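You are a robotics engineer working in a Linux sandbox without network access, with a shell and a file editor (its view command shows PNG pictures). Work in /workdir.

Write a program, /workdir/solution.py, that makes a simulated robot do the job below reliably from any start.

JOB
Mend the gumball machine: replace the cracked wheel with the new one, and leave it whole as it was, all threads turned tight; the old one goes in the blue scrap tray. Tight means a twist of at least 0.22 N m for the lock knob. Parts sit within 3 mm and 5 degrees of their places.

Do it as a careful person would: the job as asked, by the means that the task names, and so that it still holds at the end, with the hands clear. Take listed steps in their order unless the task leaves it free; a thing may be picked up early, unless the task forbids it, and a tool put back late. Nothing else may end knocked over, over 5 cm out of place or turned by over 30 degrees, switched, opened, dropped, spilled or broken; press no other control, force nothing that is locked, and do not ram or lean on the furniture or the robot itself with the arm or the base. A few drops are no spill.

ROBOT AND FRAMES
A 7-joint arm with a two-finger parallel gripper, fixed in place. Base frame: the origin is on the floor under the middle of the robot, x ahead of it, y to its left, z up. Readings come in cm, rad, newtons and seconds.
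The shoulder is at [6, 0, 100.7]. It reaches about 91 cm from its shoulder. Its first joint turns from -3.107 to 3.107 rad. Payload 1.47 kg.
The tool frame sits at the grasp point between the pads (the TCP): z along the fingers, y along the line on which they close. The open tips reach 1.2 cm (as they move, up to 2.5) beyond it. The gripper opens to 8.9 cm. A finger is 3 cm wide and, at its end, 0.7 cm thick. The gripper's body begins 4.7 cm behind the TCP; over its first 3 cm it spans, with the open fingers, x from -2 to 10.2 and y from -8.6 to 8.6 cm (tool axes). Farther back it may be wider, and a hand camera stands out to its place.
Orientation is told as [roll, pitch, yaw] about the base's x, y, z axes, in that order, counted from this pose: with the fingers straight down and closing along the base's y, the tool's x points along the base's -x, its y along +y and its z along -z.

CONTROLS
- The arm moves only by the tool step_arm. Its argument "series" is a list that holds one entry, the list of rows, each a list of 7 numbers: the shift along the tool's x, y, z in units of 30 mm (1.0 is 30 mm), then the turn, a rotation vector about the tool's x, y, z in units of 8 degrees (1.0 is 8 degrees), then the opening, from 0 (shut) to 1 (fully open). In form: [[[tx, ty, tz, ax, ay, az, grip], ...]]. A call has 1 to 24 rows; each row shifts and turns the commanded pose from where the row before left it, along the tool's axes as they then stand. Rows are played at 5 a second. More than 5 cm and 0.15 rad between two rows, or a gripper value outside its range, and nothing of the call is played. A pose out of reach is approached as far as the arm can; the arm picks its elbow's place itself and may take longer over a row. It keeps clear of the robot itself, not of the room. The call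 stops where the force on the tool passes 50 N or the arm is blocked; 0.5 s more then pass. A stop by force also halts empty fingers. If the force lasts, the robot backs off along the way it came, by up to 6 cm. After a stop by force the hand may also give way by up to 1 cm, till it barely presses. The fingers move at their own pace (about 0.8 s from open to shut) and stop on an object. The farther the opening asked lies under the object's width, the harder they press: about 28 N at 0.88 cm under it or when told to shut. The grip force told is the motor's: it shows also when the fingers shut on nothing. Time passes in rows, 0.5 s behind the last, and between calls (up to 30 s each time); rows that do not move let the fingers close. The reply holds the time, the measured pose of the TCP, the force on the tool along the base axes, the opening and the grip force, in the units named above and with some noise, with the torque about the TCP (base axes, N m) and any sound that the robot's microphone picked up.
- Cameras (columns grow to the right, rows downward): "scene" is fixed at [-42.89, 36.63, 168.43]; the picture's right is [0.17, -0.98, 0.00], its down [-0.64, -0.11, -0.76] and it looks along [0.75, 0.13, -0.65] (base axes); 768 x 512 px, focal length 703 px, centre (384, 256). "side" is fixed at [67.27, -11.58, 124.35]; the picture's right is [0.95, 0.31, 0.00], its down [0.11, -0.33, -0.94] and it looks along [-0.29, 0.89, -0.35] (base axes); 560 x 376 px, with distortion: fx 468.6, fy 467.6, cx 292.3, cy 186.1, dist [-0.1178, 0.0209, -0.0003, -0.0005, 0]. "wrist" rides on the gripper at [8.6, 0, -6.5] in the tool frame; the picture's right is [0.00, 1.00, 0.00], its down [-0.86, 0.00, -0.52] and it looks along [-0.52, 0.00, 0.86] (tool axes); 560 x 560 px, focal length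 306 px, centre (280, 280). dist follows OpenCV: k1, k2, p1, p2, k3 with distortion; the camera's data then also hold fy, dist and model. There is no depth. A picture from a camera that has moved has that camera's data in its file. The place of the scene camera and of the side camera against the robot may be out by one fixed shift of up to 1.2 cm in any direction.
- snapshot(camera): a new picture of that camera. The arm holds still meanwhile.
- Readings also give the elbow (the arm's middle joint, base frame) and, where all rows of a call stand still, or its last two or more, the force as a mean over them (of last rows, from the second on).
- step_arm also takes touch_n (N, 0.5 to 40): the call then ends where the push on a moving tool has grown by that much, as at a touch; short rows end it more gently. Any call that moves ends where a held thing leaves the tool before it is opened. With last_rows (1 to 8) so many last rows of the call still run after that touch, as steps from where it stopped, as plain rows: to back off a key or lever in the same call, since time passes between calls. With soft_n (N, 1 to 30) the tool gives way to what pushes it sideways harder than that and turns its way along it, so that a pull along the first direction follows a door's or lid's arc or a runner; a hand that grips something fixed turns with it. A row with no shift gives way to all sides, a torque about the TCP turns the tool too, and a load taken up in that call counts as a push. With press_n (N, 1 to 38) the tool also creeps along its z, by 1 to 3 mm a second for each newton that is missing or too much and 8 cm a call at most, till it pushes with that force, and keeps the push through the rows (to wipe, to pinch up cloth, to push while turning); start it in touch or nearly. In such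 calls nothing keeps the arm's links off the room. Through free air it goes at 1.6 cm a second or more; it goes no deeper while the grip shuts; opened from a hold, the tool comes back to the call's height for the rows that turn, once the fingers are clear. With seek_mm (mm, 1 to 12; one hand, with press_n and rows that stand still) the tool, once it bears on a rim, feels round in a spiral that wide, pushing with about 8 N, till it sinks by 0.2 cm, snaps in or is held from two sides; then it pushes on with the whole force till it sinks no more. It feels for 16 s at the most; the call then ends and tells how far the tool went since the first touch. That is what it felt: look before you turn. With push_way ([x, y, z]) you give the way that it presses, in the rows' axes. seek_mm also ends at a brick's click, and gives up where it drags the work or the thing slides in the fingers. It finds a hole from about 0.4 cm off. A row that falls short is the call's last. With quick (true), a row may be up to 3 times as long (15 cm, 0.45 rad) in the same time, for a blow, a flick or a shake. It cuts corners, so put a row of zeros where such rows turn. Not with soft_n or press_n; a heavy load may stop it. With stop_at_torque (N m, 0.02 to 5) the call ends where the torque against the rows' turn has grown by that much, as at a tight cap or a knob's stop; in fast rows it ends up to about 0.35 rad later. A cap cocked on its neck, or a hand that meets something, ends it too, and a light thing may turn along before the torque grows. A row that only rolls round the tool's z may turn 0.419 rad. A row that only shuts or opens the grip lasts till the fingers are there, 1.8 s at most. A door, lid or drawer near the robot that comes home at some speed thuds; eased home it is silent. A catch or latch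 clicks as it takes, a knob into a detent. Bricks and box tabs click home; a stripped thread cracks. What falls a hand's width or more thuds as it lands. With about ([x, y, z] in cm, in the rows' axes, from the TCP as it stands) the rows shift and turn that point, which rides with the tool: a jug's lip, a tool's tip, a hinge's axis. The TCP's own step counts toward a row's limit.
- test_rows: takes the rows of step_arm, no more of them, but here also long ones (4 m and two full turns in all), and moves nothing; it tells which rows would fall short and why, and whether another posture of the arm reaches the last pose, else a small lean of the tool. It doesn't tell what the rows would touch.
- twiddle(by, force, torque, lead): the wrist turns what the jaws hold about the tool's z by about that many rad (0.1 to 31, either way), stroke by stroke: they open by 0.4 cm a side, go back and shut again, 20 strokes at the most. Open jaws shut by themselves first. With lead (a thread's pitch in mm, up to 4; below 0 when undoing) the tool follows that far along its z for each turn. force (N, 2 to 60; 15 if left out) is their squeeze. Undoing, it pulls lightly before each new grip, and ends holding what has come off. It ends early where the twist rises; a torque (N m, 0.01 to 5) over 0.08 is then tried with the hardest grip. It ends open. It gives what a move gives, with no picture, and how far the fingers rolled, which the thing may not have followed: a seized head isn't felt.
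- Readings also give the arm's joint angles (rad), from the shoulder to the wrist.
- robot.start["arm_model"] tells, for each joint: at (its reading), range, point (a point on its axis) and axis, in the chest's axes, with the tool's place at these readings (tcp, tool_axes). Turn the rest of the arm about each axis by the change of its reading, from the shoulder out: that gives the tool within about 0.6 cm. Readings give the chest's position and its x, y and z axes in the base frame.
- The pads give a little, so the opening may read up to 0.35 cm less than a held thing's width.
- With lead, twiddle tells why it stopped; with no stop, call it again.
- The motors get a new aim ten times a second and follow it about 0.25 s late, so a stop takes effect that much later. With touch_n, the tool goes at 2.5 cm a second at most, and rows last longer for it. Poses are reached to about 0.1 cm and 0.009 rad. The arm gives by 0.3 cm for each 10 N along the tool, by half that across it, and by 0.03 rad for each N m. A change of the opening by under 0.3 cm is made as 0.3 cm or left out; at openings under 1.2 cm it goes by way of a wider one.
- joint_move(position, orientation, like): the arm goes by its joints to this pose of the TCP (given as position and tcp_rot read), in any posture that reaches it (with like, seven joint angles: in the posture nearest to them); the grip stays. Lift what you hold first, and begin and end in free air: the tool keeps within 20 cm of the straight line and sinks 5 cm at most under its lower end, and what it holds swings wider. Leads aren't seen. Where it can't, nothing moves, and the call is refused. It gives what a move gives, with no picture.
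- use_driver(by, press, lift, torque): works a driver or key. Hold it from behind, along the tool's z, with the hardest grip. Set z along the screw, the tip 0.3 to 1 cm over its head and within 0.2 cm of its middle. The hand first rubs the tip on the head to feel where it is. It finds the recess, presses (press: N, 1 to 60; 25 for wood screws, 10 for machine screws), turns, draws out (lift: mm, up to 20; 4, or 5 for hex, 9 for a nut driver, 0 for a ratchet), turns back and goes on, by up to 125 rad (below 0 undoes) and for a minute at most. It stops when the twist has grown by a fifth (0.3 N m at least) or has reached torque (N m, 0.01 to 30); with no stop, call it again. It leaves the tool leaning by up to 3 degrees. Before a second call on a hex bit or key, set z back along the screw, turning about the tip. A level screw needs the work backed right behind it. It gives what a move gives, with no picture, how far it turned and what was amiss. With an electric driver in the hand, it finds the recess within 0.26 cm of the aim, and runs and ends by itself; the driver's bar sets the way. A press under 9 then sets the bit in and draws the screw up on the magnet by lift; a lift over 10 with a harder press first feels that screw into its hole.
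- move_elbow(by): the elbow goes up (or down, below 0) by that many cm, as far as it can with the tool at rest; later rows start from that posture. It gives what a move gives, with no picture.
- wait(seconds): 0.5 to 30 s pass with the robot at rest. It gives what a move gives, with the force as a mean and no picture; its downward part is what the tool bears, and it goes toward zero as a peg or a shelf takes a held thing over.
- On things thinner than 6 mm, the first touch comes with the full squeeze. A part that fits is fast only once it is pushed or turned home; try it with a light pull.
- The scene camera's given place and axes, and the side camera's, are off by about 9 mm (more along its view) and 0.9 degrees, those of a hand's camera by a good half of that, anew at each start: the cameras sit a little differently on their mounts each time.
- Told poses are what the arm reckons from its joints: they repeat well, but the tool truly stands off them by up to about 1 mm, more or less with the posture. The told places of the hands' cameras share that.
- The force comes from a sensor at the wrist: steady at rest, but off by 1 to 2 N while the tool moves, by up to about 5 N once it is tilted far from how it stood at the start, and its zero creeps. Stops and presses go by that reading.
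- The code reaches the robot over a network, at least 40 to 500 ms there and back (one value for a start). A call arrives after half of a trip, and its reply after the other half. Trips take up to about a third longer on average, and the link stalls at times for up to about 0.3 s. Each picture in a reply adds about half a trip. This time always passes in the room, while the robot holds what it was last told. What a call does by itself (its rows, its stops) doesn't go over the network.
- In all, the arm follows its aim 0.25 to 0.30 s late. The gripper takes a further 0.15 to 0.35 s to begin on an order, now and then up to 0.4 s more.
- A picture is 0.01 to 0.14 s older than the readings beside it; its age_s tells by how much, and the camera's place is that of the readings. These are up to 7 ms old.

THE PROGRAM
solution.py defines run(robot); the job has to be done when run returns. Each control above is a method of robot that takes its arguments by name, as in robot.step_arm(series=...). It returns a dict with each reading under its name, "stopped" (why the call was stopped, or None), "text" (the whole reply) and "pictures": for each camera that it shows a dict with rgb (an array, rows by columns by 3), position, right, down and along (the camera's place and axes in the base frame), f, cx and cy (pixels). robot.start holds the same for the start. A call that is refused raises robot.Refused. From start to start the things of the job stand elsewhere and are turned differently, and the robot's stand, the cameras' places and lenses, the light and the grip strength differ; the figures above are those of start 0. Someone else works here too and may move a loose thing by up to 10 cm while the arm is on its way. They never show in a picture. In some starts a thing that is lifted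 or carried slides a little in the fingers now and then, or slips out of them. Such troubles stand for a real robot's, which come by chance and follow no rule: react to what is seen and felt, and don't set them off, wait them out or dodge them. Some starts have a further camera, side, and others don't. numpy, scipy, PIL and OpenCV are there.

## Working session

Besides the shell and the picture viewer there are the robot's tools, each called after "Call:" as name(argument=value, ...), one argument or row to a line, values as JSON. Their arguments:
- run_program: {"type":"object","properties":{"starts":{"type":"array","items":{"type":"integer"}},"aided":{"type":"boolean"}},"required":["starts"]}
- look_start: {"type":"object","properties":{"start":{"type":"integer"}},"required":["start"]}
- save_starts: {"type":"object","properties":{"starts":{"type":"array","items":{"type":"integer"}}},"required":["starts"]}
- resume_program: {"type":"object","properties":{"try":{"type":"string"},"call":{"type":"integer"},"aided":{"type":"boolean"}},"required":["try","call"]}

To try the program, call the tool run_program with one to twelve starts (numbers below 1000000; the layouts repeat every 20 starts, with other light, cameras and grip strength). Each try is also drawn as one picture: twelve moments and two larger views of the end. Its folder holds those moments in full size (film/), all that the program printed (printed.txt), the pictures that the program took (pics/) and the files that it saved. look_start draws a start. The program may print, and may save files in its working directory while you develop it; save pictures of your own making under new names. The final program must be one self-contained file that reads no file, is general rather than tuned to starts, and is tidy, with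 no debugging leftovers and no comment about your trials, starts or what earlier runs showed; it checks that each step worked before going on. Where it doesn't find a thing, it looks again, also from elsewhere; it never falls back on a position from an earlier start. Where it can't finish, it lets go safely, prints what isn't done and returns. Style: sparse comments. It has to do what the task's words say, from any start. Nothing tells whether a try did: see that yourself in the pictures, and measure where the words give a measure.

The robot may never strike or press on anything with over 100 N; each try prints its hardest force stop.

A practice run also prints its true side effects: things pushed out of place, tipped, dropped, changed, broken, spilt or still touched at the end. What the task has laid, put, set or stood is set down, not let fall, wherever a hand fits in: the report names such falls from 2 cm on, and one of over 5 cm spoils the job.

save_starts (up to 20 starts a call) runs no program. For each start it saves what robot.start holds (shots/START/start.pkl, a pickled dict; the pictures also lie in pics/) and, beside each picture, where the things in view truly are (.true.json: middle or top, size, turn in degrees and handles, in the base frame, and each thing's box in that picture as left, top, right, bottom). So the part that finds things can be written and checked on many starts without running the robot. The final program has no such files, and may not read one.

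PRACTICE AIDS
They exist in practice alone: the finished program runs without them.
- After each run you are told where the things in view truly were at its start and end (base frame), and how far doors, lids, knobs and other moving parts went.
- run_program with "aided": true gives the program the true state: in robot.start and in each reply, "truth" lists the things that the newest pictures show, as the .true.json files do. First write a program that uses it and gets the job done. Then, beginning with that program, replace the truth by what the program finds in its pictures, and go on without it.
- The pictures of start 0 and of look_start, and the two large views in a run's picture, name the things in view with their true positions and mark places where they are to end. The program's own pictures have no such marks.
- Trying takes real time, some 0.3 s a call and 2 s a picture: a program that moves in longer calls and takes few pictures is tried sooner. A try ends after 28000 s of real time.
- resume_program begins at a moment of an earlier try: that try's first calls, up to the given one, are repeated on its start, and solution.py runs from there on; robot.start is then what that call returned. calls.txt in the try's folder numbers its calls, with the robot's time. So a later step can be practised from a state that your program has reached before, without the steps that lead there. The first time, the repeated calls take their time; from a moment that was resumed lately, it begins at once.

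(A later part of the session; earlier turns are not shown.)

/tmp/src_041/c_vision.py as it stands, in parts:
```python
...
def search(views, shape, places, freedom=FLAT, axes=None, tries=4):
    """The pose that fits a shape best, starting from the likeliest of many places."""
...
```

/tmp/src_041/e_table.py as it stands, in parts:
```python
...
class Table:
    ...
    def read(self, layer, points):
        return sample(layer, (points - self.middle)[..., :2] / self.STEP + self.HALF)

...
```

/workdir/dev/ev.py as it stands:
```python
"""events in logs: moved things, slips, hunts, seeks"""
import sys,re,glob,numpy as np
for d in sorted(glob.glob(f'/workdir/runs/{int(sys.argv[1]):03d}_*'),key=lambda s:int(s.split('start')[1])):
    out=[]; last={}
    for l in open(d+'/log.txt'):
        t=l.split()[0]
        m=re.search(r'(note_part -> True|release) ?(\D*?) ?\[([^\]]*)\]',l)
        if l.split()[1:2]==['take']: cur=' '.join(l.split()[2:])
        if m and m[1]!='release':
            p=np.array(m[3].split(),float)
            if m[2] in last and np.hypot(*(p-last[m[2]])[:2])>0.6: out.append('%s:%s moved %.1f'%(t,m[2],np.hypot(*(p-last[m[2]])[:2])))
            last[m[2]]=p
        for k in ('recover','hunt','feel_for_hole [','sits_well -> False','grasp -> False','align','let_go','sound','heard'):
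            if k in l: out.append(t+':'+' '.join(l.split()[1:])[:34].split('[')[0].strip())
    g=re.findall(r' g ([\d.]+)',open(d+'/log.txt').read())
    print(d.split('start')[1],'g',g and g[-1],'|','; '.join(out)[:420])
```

Call:
run_program(
  starts=[48,49,50,51,52,53,54,55,56,57,58,59],
  aided=true,
)

```text
start 48: the program ran to its end; ended at 294 s after 164 calls; force stops 0; side effects: none; picture: runs/042_start48/film.png
truly, at the start (base frame, cm): new wheel middle [46.4, 42.3, 75.0], turned -47.0 degrees; baffle plate middle [49.5, 29.0, 81.5], turned -45.0 degrees; clear globe middle [49.5, 29.0, 85.9], turned -45.0 degrees; globe lid middle [49.5, 29.0, 91.3], turned -45.0 degrees; lock knob middle [49.5, 29.0, 93.4], turned -45.0 degrees; cracked wheel middle [49.5, 29.0, 79.6], turned -45.0 degrees; blue scrap tray top [33.1, 53.0, 74.4], turned -22.0 degrees; blue scrap tray middle [33.1, 53.0, 75.1], turned -22.0 degrees; machine body middle [49.1, 28.6, 83.7], turned -45.0 degrees
truly, at the end (base frame, cm): new wheel middle [46.2, 42.4, 75.0], turned -45.0 degrees; baffle plate middle [49.5, 29.0, 81.5], turned -45.0 degrees; clear globe middle [49.5, 29.0, 85.9], turned -45.0 degrees; globe lid middle [51.0, 45.3, 75.4], turned -76.0 degrees; lock knob middle [21.5, 54.0, 75.0], turned 162.0 degrees; cracked wheel middle [49.5, 29.0, 79.6], turned -45.0 degrees; blue scrap tray top [33.1, 53.0, 74.4], turned -22.0 degrees; machine body middle [49.1, 28.6, 83.7], turned -45.0 degrees; gumball machine leaflet middle [72.3, 65.4, 87.3], turned -58.0 degrees; blue scrap tray middle [33.1, 53.0, 75.1], turned -22.0 degrees
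truly, parts that move: drawer lock key turns from 0 (shut) to 90 (open) degrees: 0 at the start, 0 to 0 on the way, 0 at the end
Once more, as the lid slipped out of the fingers.
Stopped: the lid is not to be seen. Not done: take the lid off; take the globe off; take the baffle plate off; lay the cracked wheel in the tray; fit the new wheel; fit the baffle plate; fit the globe; fit the lid; screw the lock knob on; tighten the lock knob; look the machine over.

start 49: the program ran to its end; ended at 861 s after 602 calls; force stops 0; side effects: none; picture: runs/042_start49/film.png
truly, at the start (base frame, cm): new wheel middle [35.3, 58.6, 75.0], turned -72.0 degrees; baffle plate middle [46.0, 46.7, 81.5], turned -45.0 degrees; clear globe middle [46.0, 46.7, 85.9], turned -45.0 degrees; globe lid middle [46.0, 46.7, 91.3], turned -45.0 degrees; lock knob middle [46.0, 46.7, 93.4], turned -45.0 degrees; cracked wheel middle [46.0, 46.7, 79.6], turned -45.0 degrees; blue scrap tray top [19.6, 66.5, 74.4], turned -48.0 degrees
truly, at the end (base frame, cm): new wheel middle [45.9, 46.7, 79.6], turned -46.0 degrees; baffle plate middle [45.9, 46.6, 81.5], turned -44.0 degrees; clear globe middle [45.9, 46.6, 85.9], turned -44.0 degrees; globe lid middle [45.9, 46.6, 91.3], turned -43.0 degrees; lock knob middle [45.9, 46.6, 93.4], turned 115.0 degrees; cracked wheel middle [19.7, 66.6, 75.4], turned -14.0 degrees; blue scrap tray top [19.6, 66.5, 74.4], turned -48.0 degrees; machine body middle [45.5, 46.2, 83.7], turned -44.0 degrees
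truly, parts that move: minus key slides from 0 (shut) to 3 (open) mm: -0 at the start, -0 to -0 on the way, -0 at the end
Once more, as the baffle plate slipped out of the fingers.
Once more, as the lock knob slipped out of the fingers.
Once more, as the lock knob slipped out of the fingers.
The machine is mended.

start 50: the program ran to its end; ended at 792 s after 451 calls; force stops 0; side effects: none; picture: runs/042_start50/film.png
truly, at the start (base frame, cm): new wheel middle [36.3, 62.8, 75.0], turned -57.0 degrees; baffle plate middle [46.0, 53.7, 81.5], turned -45.0 degrees; clear globe middle [46.0, 53.7, 85.9], turned -45.0 degrees; globe lid middle [46.0, 53.7, 91.3], turned -45.0 degrees; lock knob middle [46.0, 53.7, 93.4], turned -45.0 degrees; cracked wheel middle [46.0, 53.7, 79.6], turned -45.0 degrees; blue scrap tray top [29.6, 77.8, 74.4], turned -52.0 degrees
truly, at the end (base frame, cm): new wheel middle [46.0, 53.8, 79.6], turned -45.0 degrees; baffle plate middle [46.0, 53.8, 81.5], turned -44.0 degrees; clear globe middle [46.0, 53.8, 85.9], turned -44.0 degrees; globe lid middle [46.0, 53.7, 91.3], turned -44.0 degrees; lock knob middle [46.0, 53.7, 93.4], turned 69.0 degrees; cracked wheel middle [29.8, 78.0, 75.4], turned -1.0 degrees; blue scrap tray top [29.6, 77.8, 74.4], turned -52.0 degrees; machine body middle [45.6, 53.4, 83.7], turned -45.0 degrees
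truly, parts that move: drawer lock key turns from 0 (shut) to 90 (open) degrees: 0 at the start, 0 to 0 on the way, 0 at the end
The machine is mended.

start 51: the program ran to its end; ended at 562 s after 323 calls; force stops 0; side effects: none; picture: runs/042_start51/film.png
truly, at the start (base frame, cm): new wheel middle [18.7, 43.2, 75.0], turned -180.0 degrees; baffle plate middle [38.9, 32.5, 81.5], turned -45.0 degrees; clear globe middle [38.9, 32.5, 85.9], turned -45.0 degrees; globe lid middle [38.9, 32.5, 91.3], turned -45.0 degrees; lock knob middle [38.9, 32.5, 93.4], turned -45.0 degrees; cracked wheel middle [38.9, 32.5, 79.6], turned -45.0 degrees; blue scrap tray top [26.7, 54.4, 74.4], turned -48.0 degrees
truly, at the end (base frame, cm): new wheel middle [38.9, 32.5, 79.6], turned 144.0 degrees; baffle plate middle [27.9, 40.6, 74.9], turned -23.0 degrees; clear globe middle [39.9, 47.4, 78.9], turned -35.0 degrees; globe lid middle [54.0, 37.5, 75.0], turned -81.0 degrees; lock knob middle [48.9, 41.5, 75.0], turned 168.0 degrees; cracked wheel middle [27.0, 54.5, 75.4], turned -25.0 degrees; blue scrap tray top [26.7, 54.4, 74.4], turned -48.0 degrees; machine body middle [38.5, 32.1, 83.7], turned -45.0 degrees; blue scrap tray middle [26.7, 54.4, 75.1], turned -48.0 degrees; gumball machine leaflet middle [52.1, 62.1, 87.3], turned -41.0 degrees
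Stopped: the new wheel does not sit as it should. Not done: fit the new wheel; fit the baffle plate; fit the globe; fit the lid; screw the lock knob on; tighten the lock knob; look the machine over.

start 52: the program ran to its end; ended at 649 s after 437 calls; force stops 0; side effects: none; picture: runs/042_start52/film.png
truly, at the start (base frame, cm): new wheel middle [28.9, 60.1, 75.0], turned -49.0 degrees; baffle plate middle [38.9, 46.7, 81.5], turned -45.0 degrees; clear globe middle [38.9, 46.7, 85.9], turned -45.0 degrees; globe lid middle [38.9, 46.7, 91.3], turned -45.0 degrees; lock knob middle [38.9, 46.7, 93.4], turned -45.0 degrees; cracked wheel middle [38.9, 46.7, 79.6], turned -45.0 degrees; blue scrap tray top [19.5, 72.6, 74.4], turned -61.0 degrees; machine body middle [38.5, 46.3, 83.7], turned -45.0 degrees
truly, at the end (base frame, cm): new wheel middle [38.9, 46.7, 79.6], turned -45.0 degrees; baffle plate middle [38.9, 46.7, 81.5], turned -45.0 degrees; clear globe middle [38.9, 46.8, 85.9], turned -45.0 degrees; globe lid middle [38.9, 46.7, 91.3], turned -45.0 degrees; lock knob middle [38.9, 46.7, 93.4], turned 95.0 degrees; cracked wheel middle [19.6, 72.7, 75.4], turned -15.0 degrees; blue scrap tray top [19.5, 72.6, 74.4], turned -61.0 degrees; machine body middle [38.5, 46.3, 83.7], turned -45.0 degrees
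The machine is mended.

start 53: the program ran to its end; ended at 614 s after 357 calls; force stops 0; side effects: none; picture: runs/042_start53/film.png
truly, at the start (base frame, cm): new wheel middle [29.3, 55.0, 75.0], turned -147.0 degrees; baffle plate middle [38.9, 46.7, 81.5], turned -45.0 degrees; clear globe middle [38.9, 46.7, 85.9], turned -45.0 degrees; globe lid middle [38.9, 46.7, 91.3], turned -45.0 degrees; lock knob middle [38.9, 46.7, 93.4], turned -45.0 degrees; cracked wheel middle [38.9, 46.7, 79.6], turned -45.0 degrees; blue scrap tray top [15.6, 66.1, 74.4], turned -44.0 degrees; drawer lock key middle [34.3, -2.8, 82.8], turned to 0.0 degrees (shut 0.0, open 90.0); number 0 key middle [51.8, -11.7, 92.7], slid to -0.0 (shut 0.0, open 0.3); double zero key middle [50.0, -13.5, 92.7], slid to -0.0 (shut 0.0, open 0.3); void key middle [54.5, -9.1, 92.7], slid to -0.0 (shut 0.0, open 0.3); minus key middle [55.7, -7.8, 92.7], slid to -0.0 (shut 0.0, open 0.3); department 1 key middle [47.8, -15.8, 92.7], slid to -0.0 (shut 0.0, open 0.3); department 2 key middle [46.5, -17.0, 92.7], slid to -0.0 (shut 0.0, open 0.3); coin middle [37.6, -7.1, 82.1], turned -58.0 degrees; number 1 key middle [53.8, -12.4, 93.2], slid to -0.0 (shut 0.0, open 0.3)
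truly, at the end (base frame, cm): new wheel middle [38.8, 46.7, 79.6], turned -167.0 degrees; baffle plate middle [38.9, 46.7, 81.5], turned -46.0 degrees; clear globe middle [39.0, 46.6, 85.9], turned -45.0 degrees; globe lid middle [38.9, 46.7, 91.3], turned -45.0 degrees; lock knob middle [32.7, 52.5, 75.0], turned -170.0 degrees; cracked wheel middle [15.9, 66.2, 75.4], turned -13.0 degrees; blue scrap tray top [15.6, 66.1, 74.4], turned -44.0 degrees; machine body middle [38.5, 46.3, 83.7], turned -45.0 degrees; blue scrap tray middle [15.6, 66.1, 75.1], turned -44.0 degrees; gumball machine leaflet middle [53.4, 76.8, 87.3], turned -48.0 degrees
truly, parts that move: drawer lock key turns from 0 (shut) to 90 (open) degrees: 0 at the start, 0 to 0 on the way, 0 at the end; number 0 key slides from 0 (shut) to 3 (open) mm: -0 at the start, -0 to -0 on the way, -0 at the end; double zero key slides from 0 (shut) to 3 (open) mm: -0 at the start, -0 to -0 on the way, -0 at the end; void key slides from 0 (shut) to 3 (open) mm: -0 at the start, -0 to -0 on the way, -0 at the end; minus key slides from 0 (shut) to 3 (open) mm: -0 at the start, -0 to -0 on the way, -0 at the end; department 1 key slides from 0 (shut) to 3 (open) mm: -0 at the start, -0 to -0 on the way, -0 at the end; department 2 key slides from 0 (shut) to 3 (open) mm: -0 at the start, -0 to -0 on the way, -0 at the end; number 1 key slides from 0 (shut) to 3 (open) mm: -0 at the start, -0 to -0 on the way, -0 at the end
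Once more, as there is no room for the hand at the lock knob.
Once more, as there is no room for the hand at the lock knob.
Stopped: there is no room for the hand at the lock knob. Not done: screw the lock knob on; tighten the lock knob; look the machine over.

start 54: the program ran to its end; ended at 674 s after 444 calls; force stops 0; side effects: none; picture: runs/042_start54/film.png
truly, at the start (base frame, cm): new wheel middle [27.0, 45.4, 75.0], turned 114.0 degrees; baffle plate middle [35.3, 36.1, 81.5], turned -45.0 degrees; clear globe middle [35.3, 36.1, 85.9], turned -45.0 degrees; globe lid middle [35.3, 36.1, 91.3], turned -45.0 degrees; lock knob middle [35.3, 36.1, 93.4], turned -45.0 degrees; cracked wheel middle [35.3, 36.1, 79.6], turned -45.0 degrees; blue scrap tray top [15.7, 62.1, 74.4], turned -55.0 degrees; minus key middle [52.2, -18.4, 92.7], slid to -0.0 (shut 0.0, open 0.3); void key middle [51.0, -19.7, 92.7], slid to -0.0 (shut 0.0, open 0.3); escape key middle [53.5, -19.7, 93.1], slid to -0.0 (shut 0.0, open 0.3); refund key middle [52.3, -21.0, 93.1], slid to -0.0 (shut 0.0, open 0.3); number 0 key middle [48.3, -22.3, 92.7], slid to -0.0 (shut 0.0, open 0.3); paid in key middle [54.8, -21.1, 93.6], slid to -0.0 (shut 0.0, open 0.3); number 1 key middle [50.2, -23.0, 93.2], slid to -0.0 (shut 0.0, open 0.3); paid out key middle [53.6, -22.3, 93.6], slid to -0.0 (shut 0.0, open 0.3); double zero key middle [46.5, -24.1, 92.7], slid to -0.0 (shut 0.0, open 0.3)
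truly, at the end (base frame, cm): new wheel middle [35.4, 36.0, 79.6], turned 74.0 degrees; baffle plate middle [35.3, 36.0, 81.5], turned -45.0 degrees; clear globe middle [35.5, 36.1, 85.9], turned -45.0 degrees; globe lid middle [35.4, 36.0, 91.3], turned -45.0 degrees; lock knob middle [35.4, 36.0, 93.4], turned 89.0 degrees; cracked wheel middle [15.9, 62.2, 75.4], turned -15.0 degrees; blue scrap tray top [15.7, 62.1, 74.4], turned -55.0 degrees; machine body middle [35.0, 35.6, 83.7], turned -45.0 degrees
truly, parts that move: minus key slides from 0 (shut) to 3 (open) mm: -0 at the start, -0 to -0 on the way, -0 at the end; void key slides from 0 (shut) to 3 (open) mm: -0 at the start, -0 to -0 on the way, -0 at the end; escape key slides from 0 (shut) to 3 (open) mm: -0 at the start, -0 to -0 on the way, -0 at the end; refund key slides from 0 (shut) to 3 (open) mm: -0 at the start, -0 to -0 on the way, -0 at the end; number 0 key slides from 0 (shut) to 3 (open) mm: -0 at the start, -0 to -0 on the way, -0 at the end; paid in key slides from 0 (shut) to 3 (open) mm: -0 at the start, -0 to -0 on the way, -0 at the end; number 1 key slides from 0 (shut) to 3 (open) mm: -0 at the start, -0 to -0 on the way, -0 at the end; paid out key slides from 0 (shut) to 3 (open) mm: -0 at the start, -0 to -0 on the way, -0 at the end
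The machine is mended.

start 55: the program ran to its end; ended at 665 s after 462 calls; force stops 0; side effects: none; picture: runs/042_start55/film.png
truly, at the start (base frame, cm): new wheel middle [32.2, 58.3, 75.0], turned -32.0 degrees; baffle plate middle [35.3, 43.1, 81.5], turned -45.0 degrees; clear globe middle [35.3, 43.1, 85.9], turned -45.0 degrees; globe lid middle [35.3, 43.1, 91.3], turned -45.0 degrees; lock knob middle [35.3, 43.1, 93.4], turned -45.0 degrees; cracked wheel middle [35.3, 43.1, 79.6], turned -45.0 degrees; blue scrap tray top [10.0, 62.4, 74.4], turned -36.0 degrees
truly, at the end (base frame, cm): new wheel middle [35.4, 43.1, 79.6], turned -45.0 degrees; baffle plate middle [35.4, 43.1, 81.5], turned -45.0 degrees; clear globe middle [35.3, 43.2, 85.9], turned -45.0 degrees; globe lid middle [35.4, 43.1, 91.3], turned -44.0 degrees; lock knob middle [35.4, 43.1, 93.4], turned -177.0 degrees; cracked wheel middle [10.1, 62.6, 75.4], turned -9.0 degrees; blue scrap tray top [10.0, 62.4, 74.4], turned -36.0 degrees; machine body middle [35.0, 42.7, 83.7], turned -45.0 degrees
The machine is mended.

start 56: the program ran to its end; ended at 754 s after 472 calls; force stops 0; side effects: none; picture: runs/042_start56/film.png
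truly, at the start (base frame, cm): new wheel middle [30.7, 41.4, 75.0], turned -42.0 degrees; baffle plate middle [46.0, 32.5, 81.5], turned -45.0 degrees; clear globe middle [46.0, 32.5, 85.9], turned -45.0 degrees; globe lid middle [46.0, 32.5, 91.3], turned -45.0 degrees; lock knob middle [46.0, 32.5, 93.4], turned -45.0 degrees; cracked wheel middle [46.0, 32.5, 79.6], turned -45.0 degrees; blue scrap tray top [26.6, 58.0, 74.4], turned -59.0 degrees; blue scrap tray middle [26.6, 58.0, 75.1], turned -59.0 degrees
truly, at the end (base frame, cm): new wheel middle [46.0, 32.5, 79.6], turned -45.0 degrees; baffle plate middle [46.0, 32.5, 81.5], turned -47.0 degrees; clear globe middle [46.0, 32.6, 85.9], turned -46.0 degrees; globe lid middle [46.0, 32.5, 91.3], turned -45.0 degrees; lock knob middle [46.0, 32.5, 93.4], turned 105.0 degrees; cracked wheel middle [26.8, 58.1, 75.4], turned -19.0 degrees; blue scrap tray top [26.6, 58.0, 74.4], turned -59.0 degrees; machine body middle [45.6, 32.2, 83.7], turned -45.0 degrees
The machine is mended.

start 57: the program ran to its end; ended at 599 s after 394 calls; force stops 0; side effects: none; picture: runs/042_start57/film.png
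truly, at the start (base frame, cm): new wheel middle [32.1, 48.9, 75.0], turned 43.0 degrees; baffle plate middle [38.9, 39.6, 81.5], turned -45.0 degrees; clear globe middle [38.9, 39.6, 85.9], turned -45.0 degrees; globe lid middle [38.9, 39.6, 91.3], turned -45.0 degrees; lock knob middle [38.9, 39.6, 93.4], turned -45.0 degrees; cracked wheel middle [38.9, 39.6, 79.6], turned -45.0 degrees; blue scrap tray top [13.2, 58.2, 74.4], turned -49.0 degrees
truly, at the end (base frame, cm): new wheel middle [38.9, 39.6, 79.6], turned 76.0 degrees; baffle plate middle [38.8, 39.6, 81.5], turned -45.0 degrees; clear globe middle [38.8, 39.6, 85.9], turned -44.0 degrees; globe lid middle [38.9, 39.6, 91.3], turned -43.0 degrees; lock knob middle [34.9, 45.7, 75.0], turned -145.0 degrees; cracked wheel middle [13.5, 58.0, 75.4], turned -83.0 degrees; blue scrap tray top [13.2, 58.2, 74.4], turned -49.0 degrees; machine body middle [38.5, 39.2, 83.7], turned -45.0 degrees; gumball machine leaflet middle [52.7, 67.5, 87.3], turned -28.0 degrees; blue scrap tray middle [13.2, 58.2, 75.1], turned -49.0 degrees
Once more, as the lock knob slipped out of the fingers.
Once more, as the lock knob slipped out of the fingers.
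Stopped: there is no room for the hand at the fallen lock knob. Not done: screw the lock knob on; tighten the lock knob; look the machine over.

start 58: the program ran to its end; ended at 716 s after 440 calls; force stops 0; side effects: none; picture: runs/042_start58/film.png
truly, at the start (base frame, cm): new wheel middle [27.9, 47.5, 75.0], turned -109.0 degrees; baffle plate middle [38.9, 32.5, 81.5], turned -45.0 degrees; clear globe middle [38.9, 32.5, 85.9], turned -45.0 degrees; globe lid middle [38.9, 32.5, 91.3], turned -45.0 degrees; lock knob middle [38.9, 32.5, 93.4], turned -45.0 degrees; cracked wheel middle [38.9, 32.5, 79.6], turned -45.0 degrees; blue scrap tray top [13.4, 54.4, 74.4], turned -45.0 degrees
truly, at the end (base frame, cm): new wheel middle [38.9, 32.5, 79.6], turned -165.0 degrees; baffle plate middle [38.9, 32.6, 81.5], turned -136.0 degrees; clear globe middle [38.9, 32.5, 85.9], turned -44.0 degrees; globe lid middle [38.9, 32.6, 91.3], turned -40.0 degrees; lock knob middle [38.9, 32.5, 93.4], turned 91.0 degrees; cracked wheel middle [13.5, 54.5, 75.4], turned -2.0 degrees; blue scrap tray top [13.4, 54.5, 74.4], turned -45.0 degrees; machine body middle [38.5, 32.1, 83.7], turned -45.0 degrees
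The machine is mended.

start 59: the program ran to its end; ended at 908 s after 467 calls; force stops 0; side effects: none; picture: runs/042_start59/film.png
truly, at the start (base frame, cm): new wheel middle [39.2, 38.7, 75.0], turned 51.0 degrees; baffle plate middle [53.0, 32.5, 81.5], turned -45.0 degrees; clear globe middle [53.0, 32.5, 85.9], turned -45.0 degrees; globe lid middle [53.0, 32.5, 91.3], turned -45.0 degrees; lock knob middle [53.0, 32.5, 93.4], turned -45.0 degrees; cracked wheel middle [53.0, 32.5, 79.6], turned -45.0 degrees; blue scrap tray top [34.8, 57.6, 74.4], turned -68.0 degrees; blue scrap tray middle [34.8, 57.6, 75.1], turned -68.0 degrees; machine body middle [52.6, 32.1, 83.7], turned -45.0 degrees
truly, at the end (base frame, cm): new wheel middle [52.9, 32.4, 79.6], turned 75.0 degrees; baffle plate middle [53.0, 32.5, 81.5], turned -45.0 degrees; clear globe middle [52.9, 32.5, 85.9], turned -46.0 degrees; globe lid middle [53.0, 32.4, 91.3], turned -51.0 degrees; lock knob middle [52.9, 32.4, 93.4], turned 85.0 degrees; cracked wheel middle [34.9, 57.6, 75.4], turned -23.0 degrees; blue scrap tray top [34.8, 57.6, 74.4], turned -68.0 degrees; machine body middle [52.5, 32.0, 83.7], turned -46.0 degrees
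The machine is mended.
```

```bash
cd /workdir && python3 dev/ev.py 42 | cut -c1-260; echo; grep -A70 'take lid' runs/042_start48/log.txt | grep -v 'look s' | cut -c1-185 | head -24
```

```text
48 g 24.4 | 218:>; 220:recover lid; 224:hunt lid; 285:let_go
49 g 21.6 | 399:recover baffle plate; 403:hunt baffle plate; 464:align baffle plate; 487:align baffle plate; 609:recover lock knob; 612:hunt lock knob; 646:recover lock knob; 650:hunt lock knob; 672:lock knob moved 20.4; 699:feel_for_hole
50 g 28.7 | 570:feel_for_hole
51 g 28.6 | 388:align new wheel; 417:align new wheel; 446:align new wheel; 475:align new wheel; 504:align new wheel; 534:align new wheel; 560:let_go
52 g 23.5 | 460:feel_for_hole
53 g 24.7 | 398:feel_for_hole; 467:feel_for_hole; 609:grasp -> False w 4.37 F; 614:lock knob moved 8.0; 614:let_go; 614:let_go; 614:let_go
54 g 28.5 | 472:feel_for_hole; 520:feel_for_hole
55 g 21.6 | 452:feel_for_hole
56 g 28.6 | 419:align baffle plate; 444:align baffle plate; 548:feel_for_hole
57 g 28.5 | 386:feel_for_hole; 410:align baffle plate; 507:feel_for_hole; 540:>; 542:recover lock knob; 545:hunt lock knob; 576:recover lock knob; 580:hunt lock knob; 594:let_go
58 g 28.8 | 412:feel_for_hole; 511:feel_for_hole; 562:feel_for_hole
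59 g 28.6 | 445:feel_for_hole; 634:feel_for_hole; 659:lock knob moved 7.7

 200  take lid
 206   note_machine -> True [49.48 29.1  73.96] sc 0.62 yaw -0 lean 0.0 ERR [ 0.03  0.14 -0.04] (true yaw -45.0 tilt 0)
 213   grasp -> True w 2.56 F [-0.7 -2.7  0.6] hold [0.88 0.   3.95] g 24.4
 216  lay_aside lid
 216   find_spot -> [46.5  52.1  73.96]
 218     > [47.23, 46.07, 98.52] F [0.2, -0.1, 0.3] w 0.0 stopped in row 8: the held thing left the tool; the commanded pose is now the measured one heard: thud
 220  recover lid
 224   hunt lid
 227    study [51.24 45.5  73.96] sc 0.59 yaw -0 lean 0.0 ERR [0.24 0.2  0.06] (true yaw -76.0 tilt 8)
 240    study -> False lid [51.08 45.32 73.96] sc 0.33 yaw 0 lean 0.0 ERR [0.08 0.02 0.06] (true yaw -76.0 tilt 8) mid [51.08 45.32 75.01]
 270    study [52.98 44.78 73.96] sc 0.36 yaw -0 lean 0.0 ERR [ 1.98 -0.52  0.06] (true yaw -76.0 tilt 8)
 285    study -> False lid [51.56 45.29 73.96] sc 0.20 yaw -0 lean 0.0 ERR [ 0.56 -0.01  0.06] (true yaw -76.0 tilt 8) mid [51.56 45.29 75.01]
 285  let_go 
```

```bash
cd /workdir && grep -A120 'take new wheel' runs/042_start51/log.txt | grep -vE 'note_machine' | cut -c1-150 | head -48; grep -E 'see_seated -> cracked' runs/042_start51/log.txt;  echo; grep -E 'lock knob|find_spot' runs/042_start53/log.txt | cut -c1-150 | head -20
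```

```text
 338  take new wheel
 342     look s23 [14.19 44.39 89.01] j [ 0.9  0.3  0.8  2.  -0.8  1.4 -0.7]
 342   note_part -> True new wheel [18.71 43.08 74.04] sc 0.81 yaw 30 lean 0.0 ERR [ 0.01 -0.12  0.04] (true yaw -180.0 tilt 0)
 345     look s24 [18.05 43.26 82.28] j [ 0.9  0.4  0.8  2.1 -1.   1.2 -0.6]
 345   note_part -> True new wheel [18.72 43.08 74.04] sc 0.72 yaw 30 lean 0.0 ERR [ 0.02 -0.12  0.04] (true yaw -180.0 tilt 0)
 351     look s25 [17.98 43.29 77.79] j [ 0.9  0.5  0.7  2.1 -1.1  1.2 -0.5]
 351   note_part -> True new wheel [18.77 43.1  74.04] sc 0.59 yaw 30 lean 0.0 ERR [ 0.07 -0.1   0.04] (true yaw -180.0 tilt 0)
 354   grasp -> True w 2.09 F [-0.2  0.1  0.1] hold [1.67 0.   3.46] g 28.5
 355  put_on new wheel
 359     look s26 [32.04 32.58 98.38] j [ 0.6 -0.4  0.5  2.5 -0.6  0.8 -1.6]
 359   note_hold -> hold [ 1.68 -0.05  3.28] [32.71 32.53 94.76] sc 0.74 yaw 46 lean 0.0 ERR [-0.09 -0.07  0.16] (true yaw -164.0 tilt 0)
 359   thread new wheel
 363      look s27 [38.22 32.49 98.01] j [ 0.5 -0.3  0.4  2.4 -0.7  0.7 -1.7]
 363    note_hold -> hold [ 1.71 -0.04  3.3 ] [38.88 32.45 94.35] sc 0.78 yaw 46 lean 0.1 ERR [-0.12 -0.05  0.05] (true yaw -164.0 tilt 0)
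 380     > [38.17, 32.59, 82.39] F [-0.1, -0.4, 0.0] w 2.09 stopped in row 11: the force on the tool changed by as much as was asked; the commanded po
 380   release [38.83 32.55 78.73] sc 0.00 yaw 46 lean 0.1 ERR [-0.07  0.05  0.13] (true yaw -163.0 tilt 0) F [-0.1 -0.4  0. ]
 388    look s28 [ 32.91  32.51 100.16] j [ 0.6 -0.4  0.4  2.5 -0.6  0.8 -1.7]
 388  see_seated -> new wheel [38.83 32.54 78.7 ] sc 0.72 yaw 48 lean 0.0 ERR [-0.07 -0.06  0.1 ] (true yaw -162.0 tilt 0)
 388  align new wheel
 390     look s29 [ 32.91  32.51 100.16] j [ 0.6 -0.4  0.4  2.5 -0.6  0.8 -1.7]
 390   see_seated -> new wheel [38.83 32.54 78.7 ] sc 0.73 yaw 48 lean 0.0 ERR [-0.07 -0.06  0.1 ] (true yaw -162.0 tilt 0)
 403   grasp -> True w 2.09 F [-0.5  0.2 -0.5] hold [ 1.8  -0.    3.39] g 28.6
 405     look s30 [38.13 32.53 82.42] j [ 0.4  0.1  0.5  2.5 -1.4  0.6 -1. ]
 405   see_seated -> new wheel [38.03 32.48 78.85] sc 0.55 yaw -60 lean 0.0 ERR [-0.87 -0.02  0.25] (true yaw -162.0 tilt 0)
 409     > [38.15, 32.72, 82.43] F [-0.2, 0.0, -0.1] w 2.09 stopped in row 5: the force on the tool changed by as much as was asked; the commanded pos
 409   release [38.79 32.56 78.65] sc 0.00 yaw 33 lean 0.3 ERR [-0.11  0.06  0.05] (true yaw -176.0 tilt 0) F [-0.2  0.  -0.1]
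 417    look s31 [ 32.94  32.6  100.14] j [ 0.6 -0.4  0.4  2.5 -0.6  0.8 -1.7]
 417  see_seated -> new wheel [38.8  32.49 78.69] sc 0.73 yaw 34 lean 0.0 ERR [-0.1  -0.01  0.09] (true yaw -176.0 tilt 0)
 417  align new wheel
 420     look s32 [ 32.94  32.6  100.15] j [ 0.6 -0.4  0.4  2.5 -0.6  0.8 -1.7]
 420   see_seated -> new wheel [38.81 32.49 78.68] sc 0.73 yaw 34 lean 0.0 ERR [-0.09 -0.01  0.08] (true yaw -176.0 tilt 0)
 433   grasp -> True w 2.2 F [ 0.1  0.3 -0.1] hold [ 1.76 -0.    3.38] g 28.6
 434     look s33 [38.09 32.55 82.39] j [ 0.4  0.1  0.5  2.5 -1.4  0.6 -1. ]
 434   see_seated -> new wheel [38.94 32.52 78.57] sc 0.56 yaw -60 lean 0.0 ERR [ 0.04  0.02 -0.03] (true yaw -176.0 tilt 0)
 438     > [38.13, 32.75, 82.4] F [-0.6, 0.5, -0.1] w 2.2 stopped in row 5: the force on the tool changed by as much as was asked; the commanded pose 
 438   release [38.8  32.57 78.65] sc 0.00 yaw 19 lean 0.1 ERR [-0.1   0.07  0.05] (true yaw 169.0 tilt 0) F [-0.6  0.5 -0.1]
 446    look s34 [ 32.9   32.59 100.15] j [ 0.6 -0.4  0.4  2.5 -0.6  0.8 -1.7]
 446  see_seated -> new wheel [38.82 32.49 78.72] sc 0.72 yaw 19 lean 0.0 ERR [-0.08 -0.01  0.12] (true yaw 169.0 tilt 0)
 446  align new wheel
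 449     look s35 [ 32.9   32.58 100.16] j [ 0.6 -0.4  0.4  2.5 -0.6  0.8 -1.7]
 449   see_seated -> new wheel [38.83 32.48 78.72] sc 0.72 yaw 19 lean 0.0 ERR [-0.07 -0.02  0.12] (true yaw 169.0 tilt 0)
 462   grasp -> True w 2.17 F [ 0.   1.5 -0.4] hold [ 1.73 -0.    3.44] g 28.6
 463     look s36 [38.08 32.52 82.42] j [ 0.4  0.1  0.5  2.5 -1.4  0.6 -1. ]
 463   see_seated -> new wheel [38.39 32.5  78.77] sc 0.58 yaw -60 lean 0.0 ERR [-0.51  0.    0.17] (true yaw 168.0 tilt 0)
 467     > [38.11, 32.73, 82.4] F [-0.4, 0.0, -0.3] w 2.17 stopped in row 5: the force on the tool changed by as much as was asked; the commanded pose
 467   release [38.84 32.52 78.62] sc 0.00 yaw 4 lean 0.1 ERR [-0.06  0.02  0.02] (true yaw 153.0 tilt 0) F [-0.4  0.  -0.3]
 475    look s37 [ 32.86  32.51 100.15] j [ 0.6 -0.4  0.5  2.5 -0.6  0.8 -1.7]
 475  see_seated -> new wheel [38.81 32.47 78.7 ] sc 0.70 yaw 3 lean 0.0 ERR [-0.09 -0.03  0.1 ] (true yaw 153.0 tilt 0)
 297   see_seated -> cracked wheel [38.81 32.53 78.7 ] sc 0.71 yaw 45 lean 0.0 ERR [-0.09  0.03  0.1 ] (true yaw -45.0 tilt 0)

  33  unscrew lock knob
 180  lay_aside lock knob
 180   find_spot -> [23.86 50.71 74.04]
 198   note_part -> True lock knob [23.91 50.73 74.04] sc 0.70 yaw -72 lean 0.0 ERR [0.01 0.13 0.04] (true yaw -170.0 tilt 0)
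 213   find_spot -> [51.86 49.71 74.04]
 250   find_spot -> [38.86 62.71 74.04]
 296   find_spot -> [28.86 65.71 74.04]
 591  take lock knob
 596   note_part -> True lock knob [23.93 50.69 74.04] sc 0.56 yaw -72 lean 0.0 ERR [0.03 0.09 0.04] (true yaw -170.0 tilt 0)
 599   note_part -> True lock knob [23.93 50.73 74.04] sc 0.70 yaw -72 lean 0.0 ERR [0.03 0.13 0.04] (true yaw -170.0 tilt 0)
 604   note_part -> False lock knob [23.93 50.73 74.04] sc 0.70 yaw -72 lean 0.0 ERR [-8.77 -1.77  0.04] (true yaw -170.0 tilt 0)
 614   note_part -> True lock knob [31.81 52.15 74.04] sc 0.44 yaw -72 lean 0.0 ERR [-0.89 -0.35  0.04] (true yaw -170.0 tilt 0)
 614  bring_out lock knob
 614   take lock knob
 614  take lock knob
 614  bring_out lock knob
 614   take lock knob
 614  take lock knob
 614  bring_out lock knob
 614   take lock knob
```

```bash
cd /workdir && cat > /tmp/q.py <<'E'
import glob,re,numpy as np
for f in sorted(glob.glob('runs/03[56]_*/log.txt')+glob.glob('runs/04[12]_*/log.txt')):
    L=open(f).read().split('\n')
    for i,l in enumerate(L):
        if re.match(r'\s*\d+\s+align',l):
            per=120 if 'wheel' in l else 90
            prev=[x for x in L[:i] if 'see_seated' in x][-1:]
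            S=prev+[x for x in L[i:i+40] if 'see_seated' in x][:3]
            out=[]
            for x in S:
                m=re.search(r'sc (\S+) yaw (\S+).*true yaw (\S+)',x)
                if m: out.append('%s/%.0f'%(m[2],(float(m[3])+45+per/2)%per-per/2))
            if '042_start51' not in f: print(f[5:16],l.split()[2],out)
E
python3 /tmp/q.py; grep -h -B3 'left the tool' runs/03[3-9]_*/log.txt runs/04*/log.txt | grep -E 'left the tool' | wc -l; for f in runs/03[3-6]_*/log.txt runs/04[12]*/log.txt; do grep -E 'left the tool|grasp -> True|take |unscrew' $f | grep -B2 'left the tool' | awk -v f=$f '/take|unscrew/{p=$3" "$4} /grasp/{t=$1} /left the tool/{print substr(f,6,11),p,$1-t,$3,$4,$5}'; done
```

```text
036_start28 baffle ['-30/15', '-30/15', '-30/15', '-44/1']
036_start29 baffle ['36/-9', '37/-9', '33/-12', '-45/0']
036_start31 new ['50/5', '50/5', '-60/6', '46/1']
036_start33 new ['50/5', '50/5', '-60/7', '48/3']
041_start34 baffle ['42/-4', '41/-4', '35/-10', '-45/0']
041_start36 new ['40/-5', '40/-5', '-60/-5', '46/0']
041_start40 baffle ['32/-13', '32/-13', '32/-13', '-45/0']
041_start42 new ['40/-5', '40/-5', '-60/-4', '52/7']
041_start42 new ['52/7', '52/7', '-60/4', '41/-4']
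041_start47 baffle ['35/-10', '35/-10', '34/-12', '-45/0']
042_start49 baffle ['43/-2', '43/-2', '41/-4', '37/-8']
042_start49 baffle ['37/-8', '37/-8', '33/-12', '-44/1']
042_start56 baffle ['32/-13', '32/-13', '32/-13', '34/-11']
042_start56 baffle ['34/-11', '34/-11', '34/-11', '43/-2']
042_start57 baffle ['37/-8', '37/-8', '34/-11', '-45/0']
17
035_start24 cracked wheel 5 [48.97, 50.11, 90.48]
035_start29 cracked wheel 3 [45.35, 46.71, 86.98]
036_start27 lock knob 2 [22.25, 53.15, 79.69]
036_start29 cracked wheel 4 [45.38, 46.67, 88.39]
036_start30 globe  2 [45.65, 53.6, 96.61]
036_start34 globe  2 [35.12, 36.23, 95.89]
036_start36 globe  12 [40.68, 47.38, 90.0]
041_start34 lid  1 [35.08, 36.22, 96.61]
042_start48 lid  5 [47.23, 46.07, 98.52]
042_start49 baffle plate 3 [35.64, 68.99, 87.33]
042_start49 lock knob 3 [48.04, 34.49, 91.08]
042_start49 lock knob 8 [32.52, 53.69, 79.54]
042_start57 lock knob 3 [27.01, 42.48, 96.73]
042_start57 lock knob 3 [26.68, 42.43, 89.77]
```

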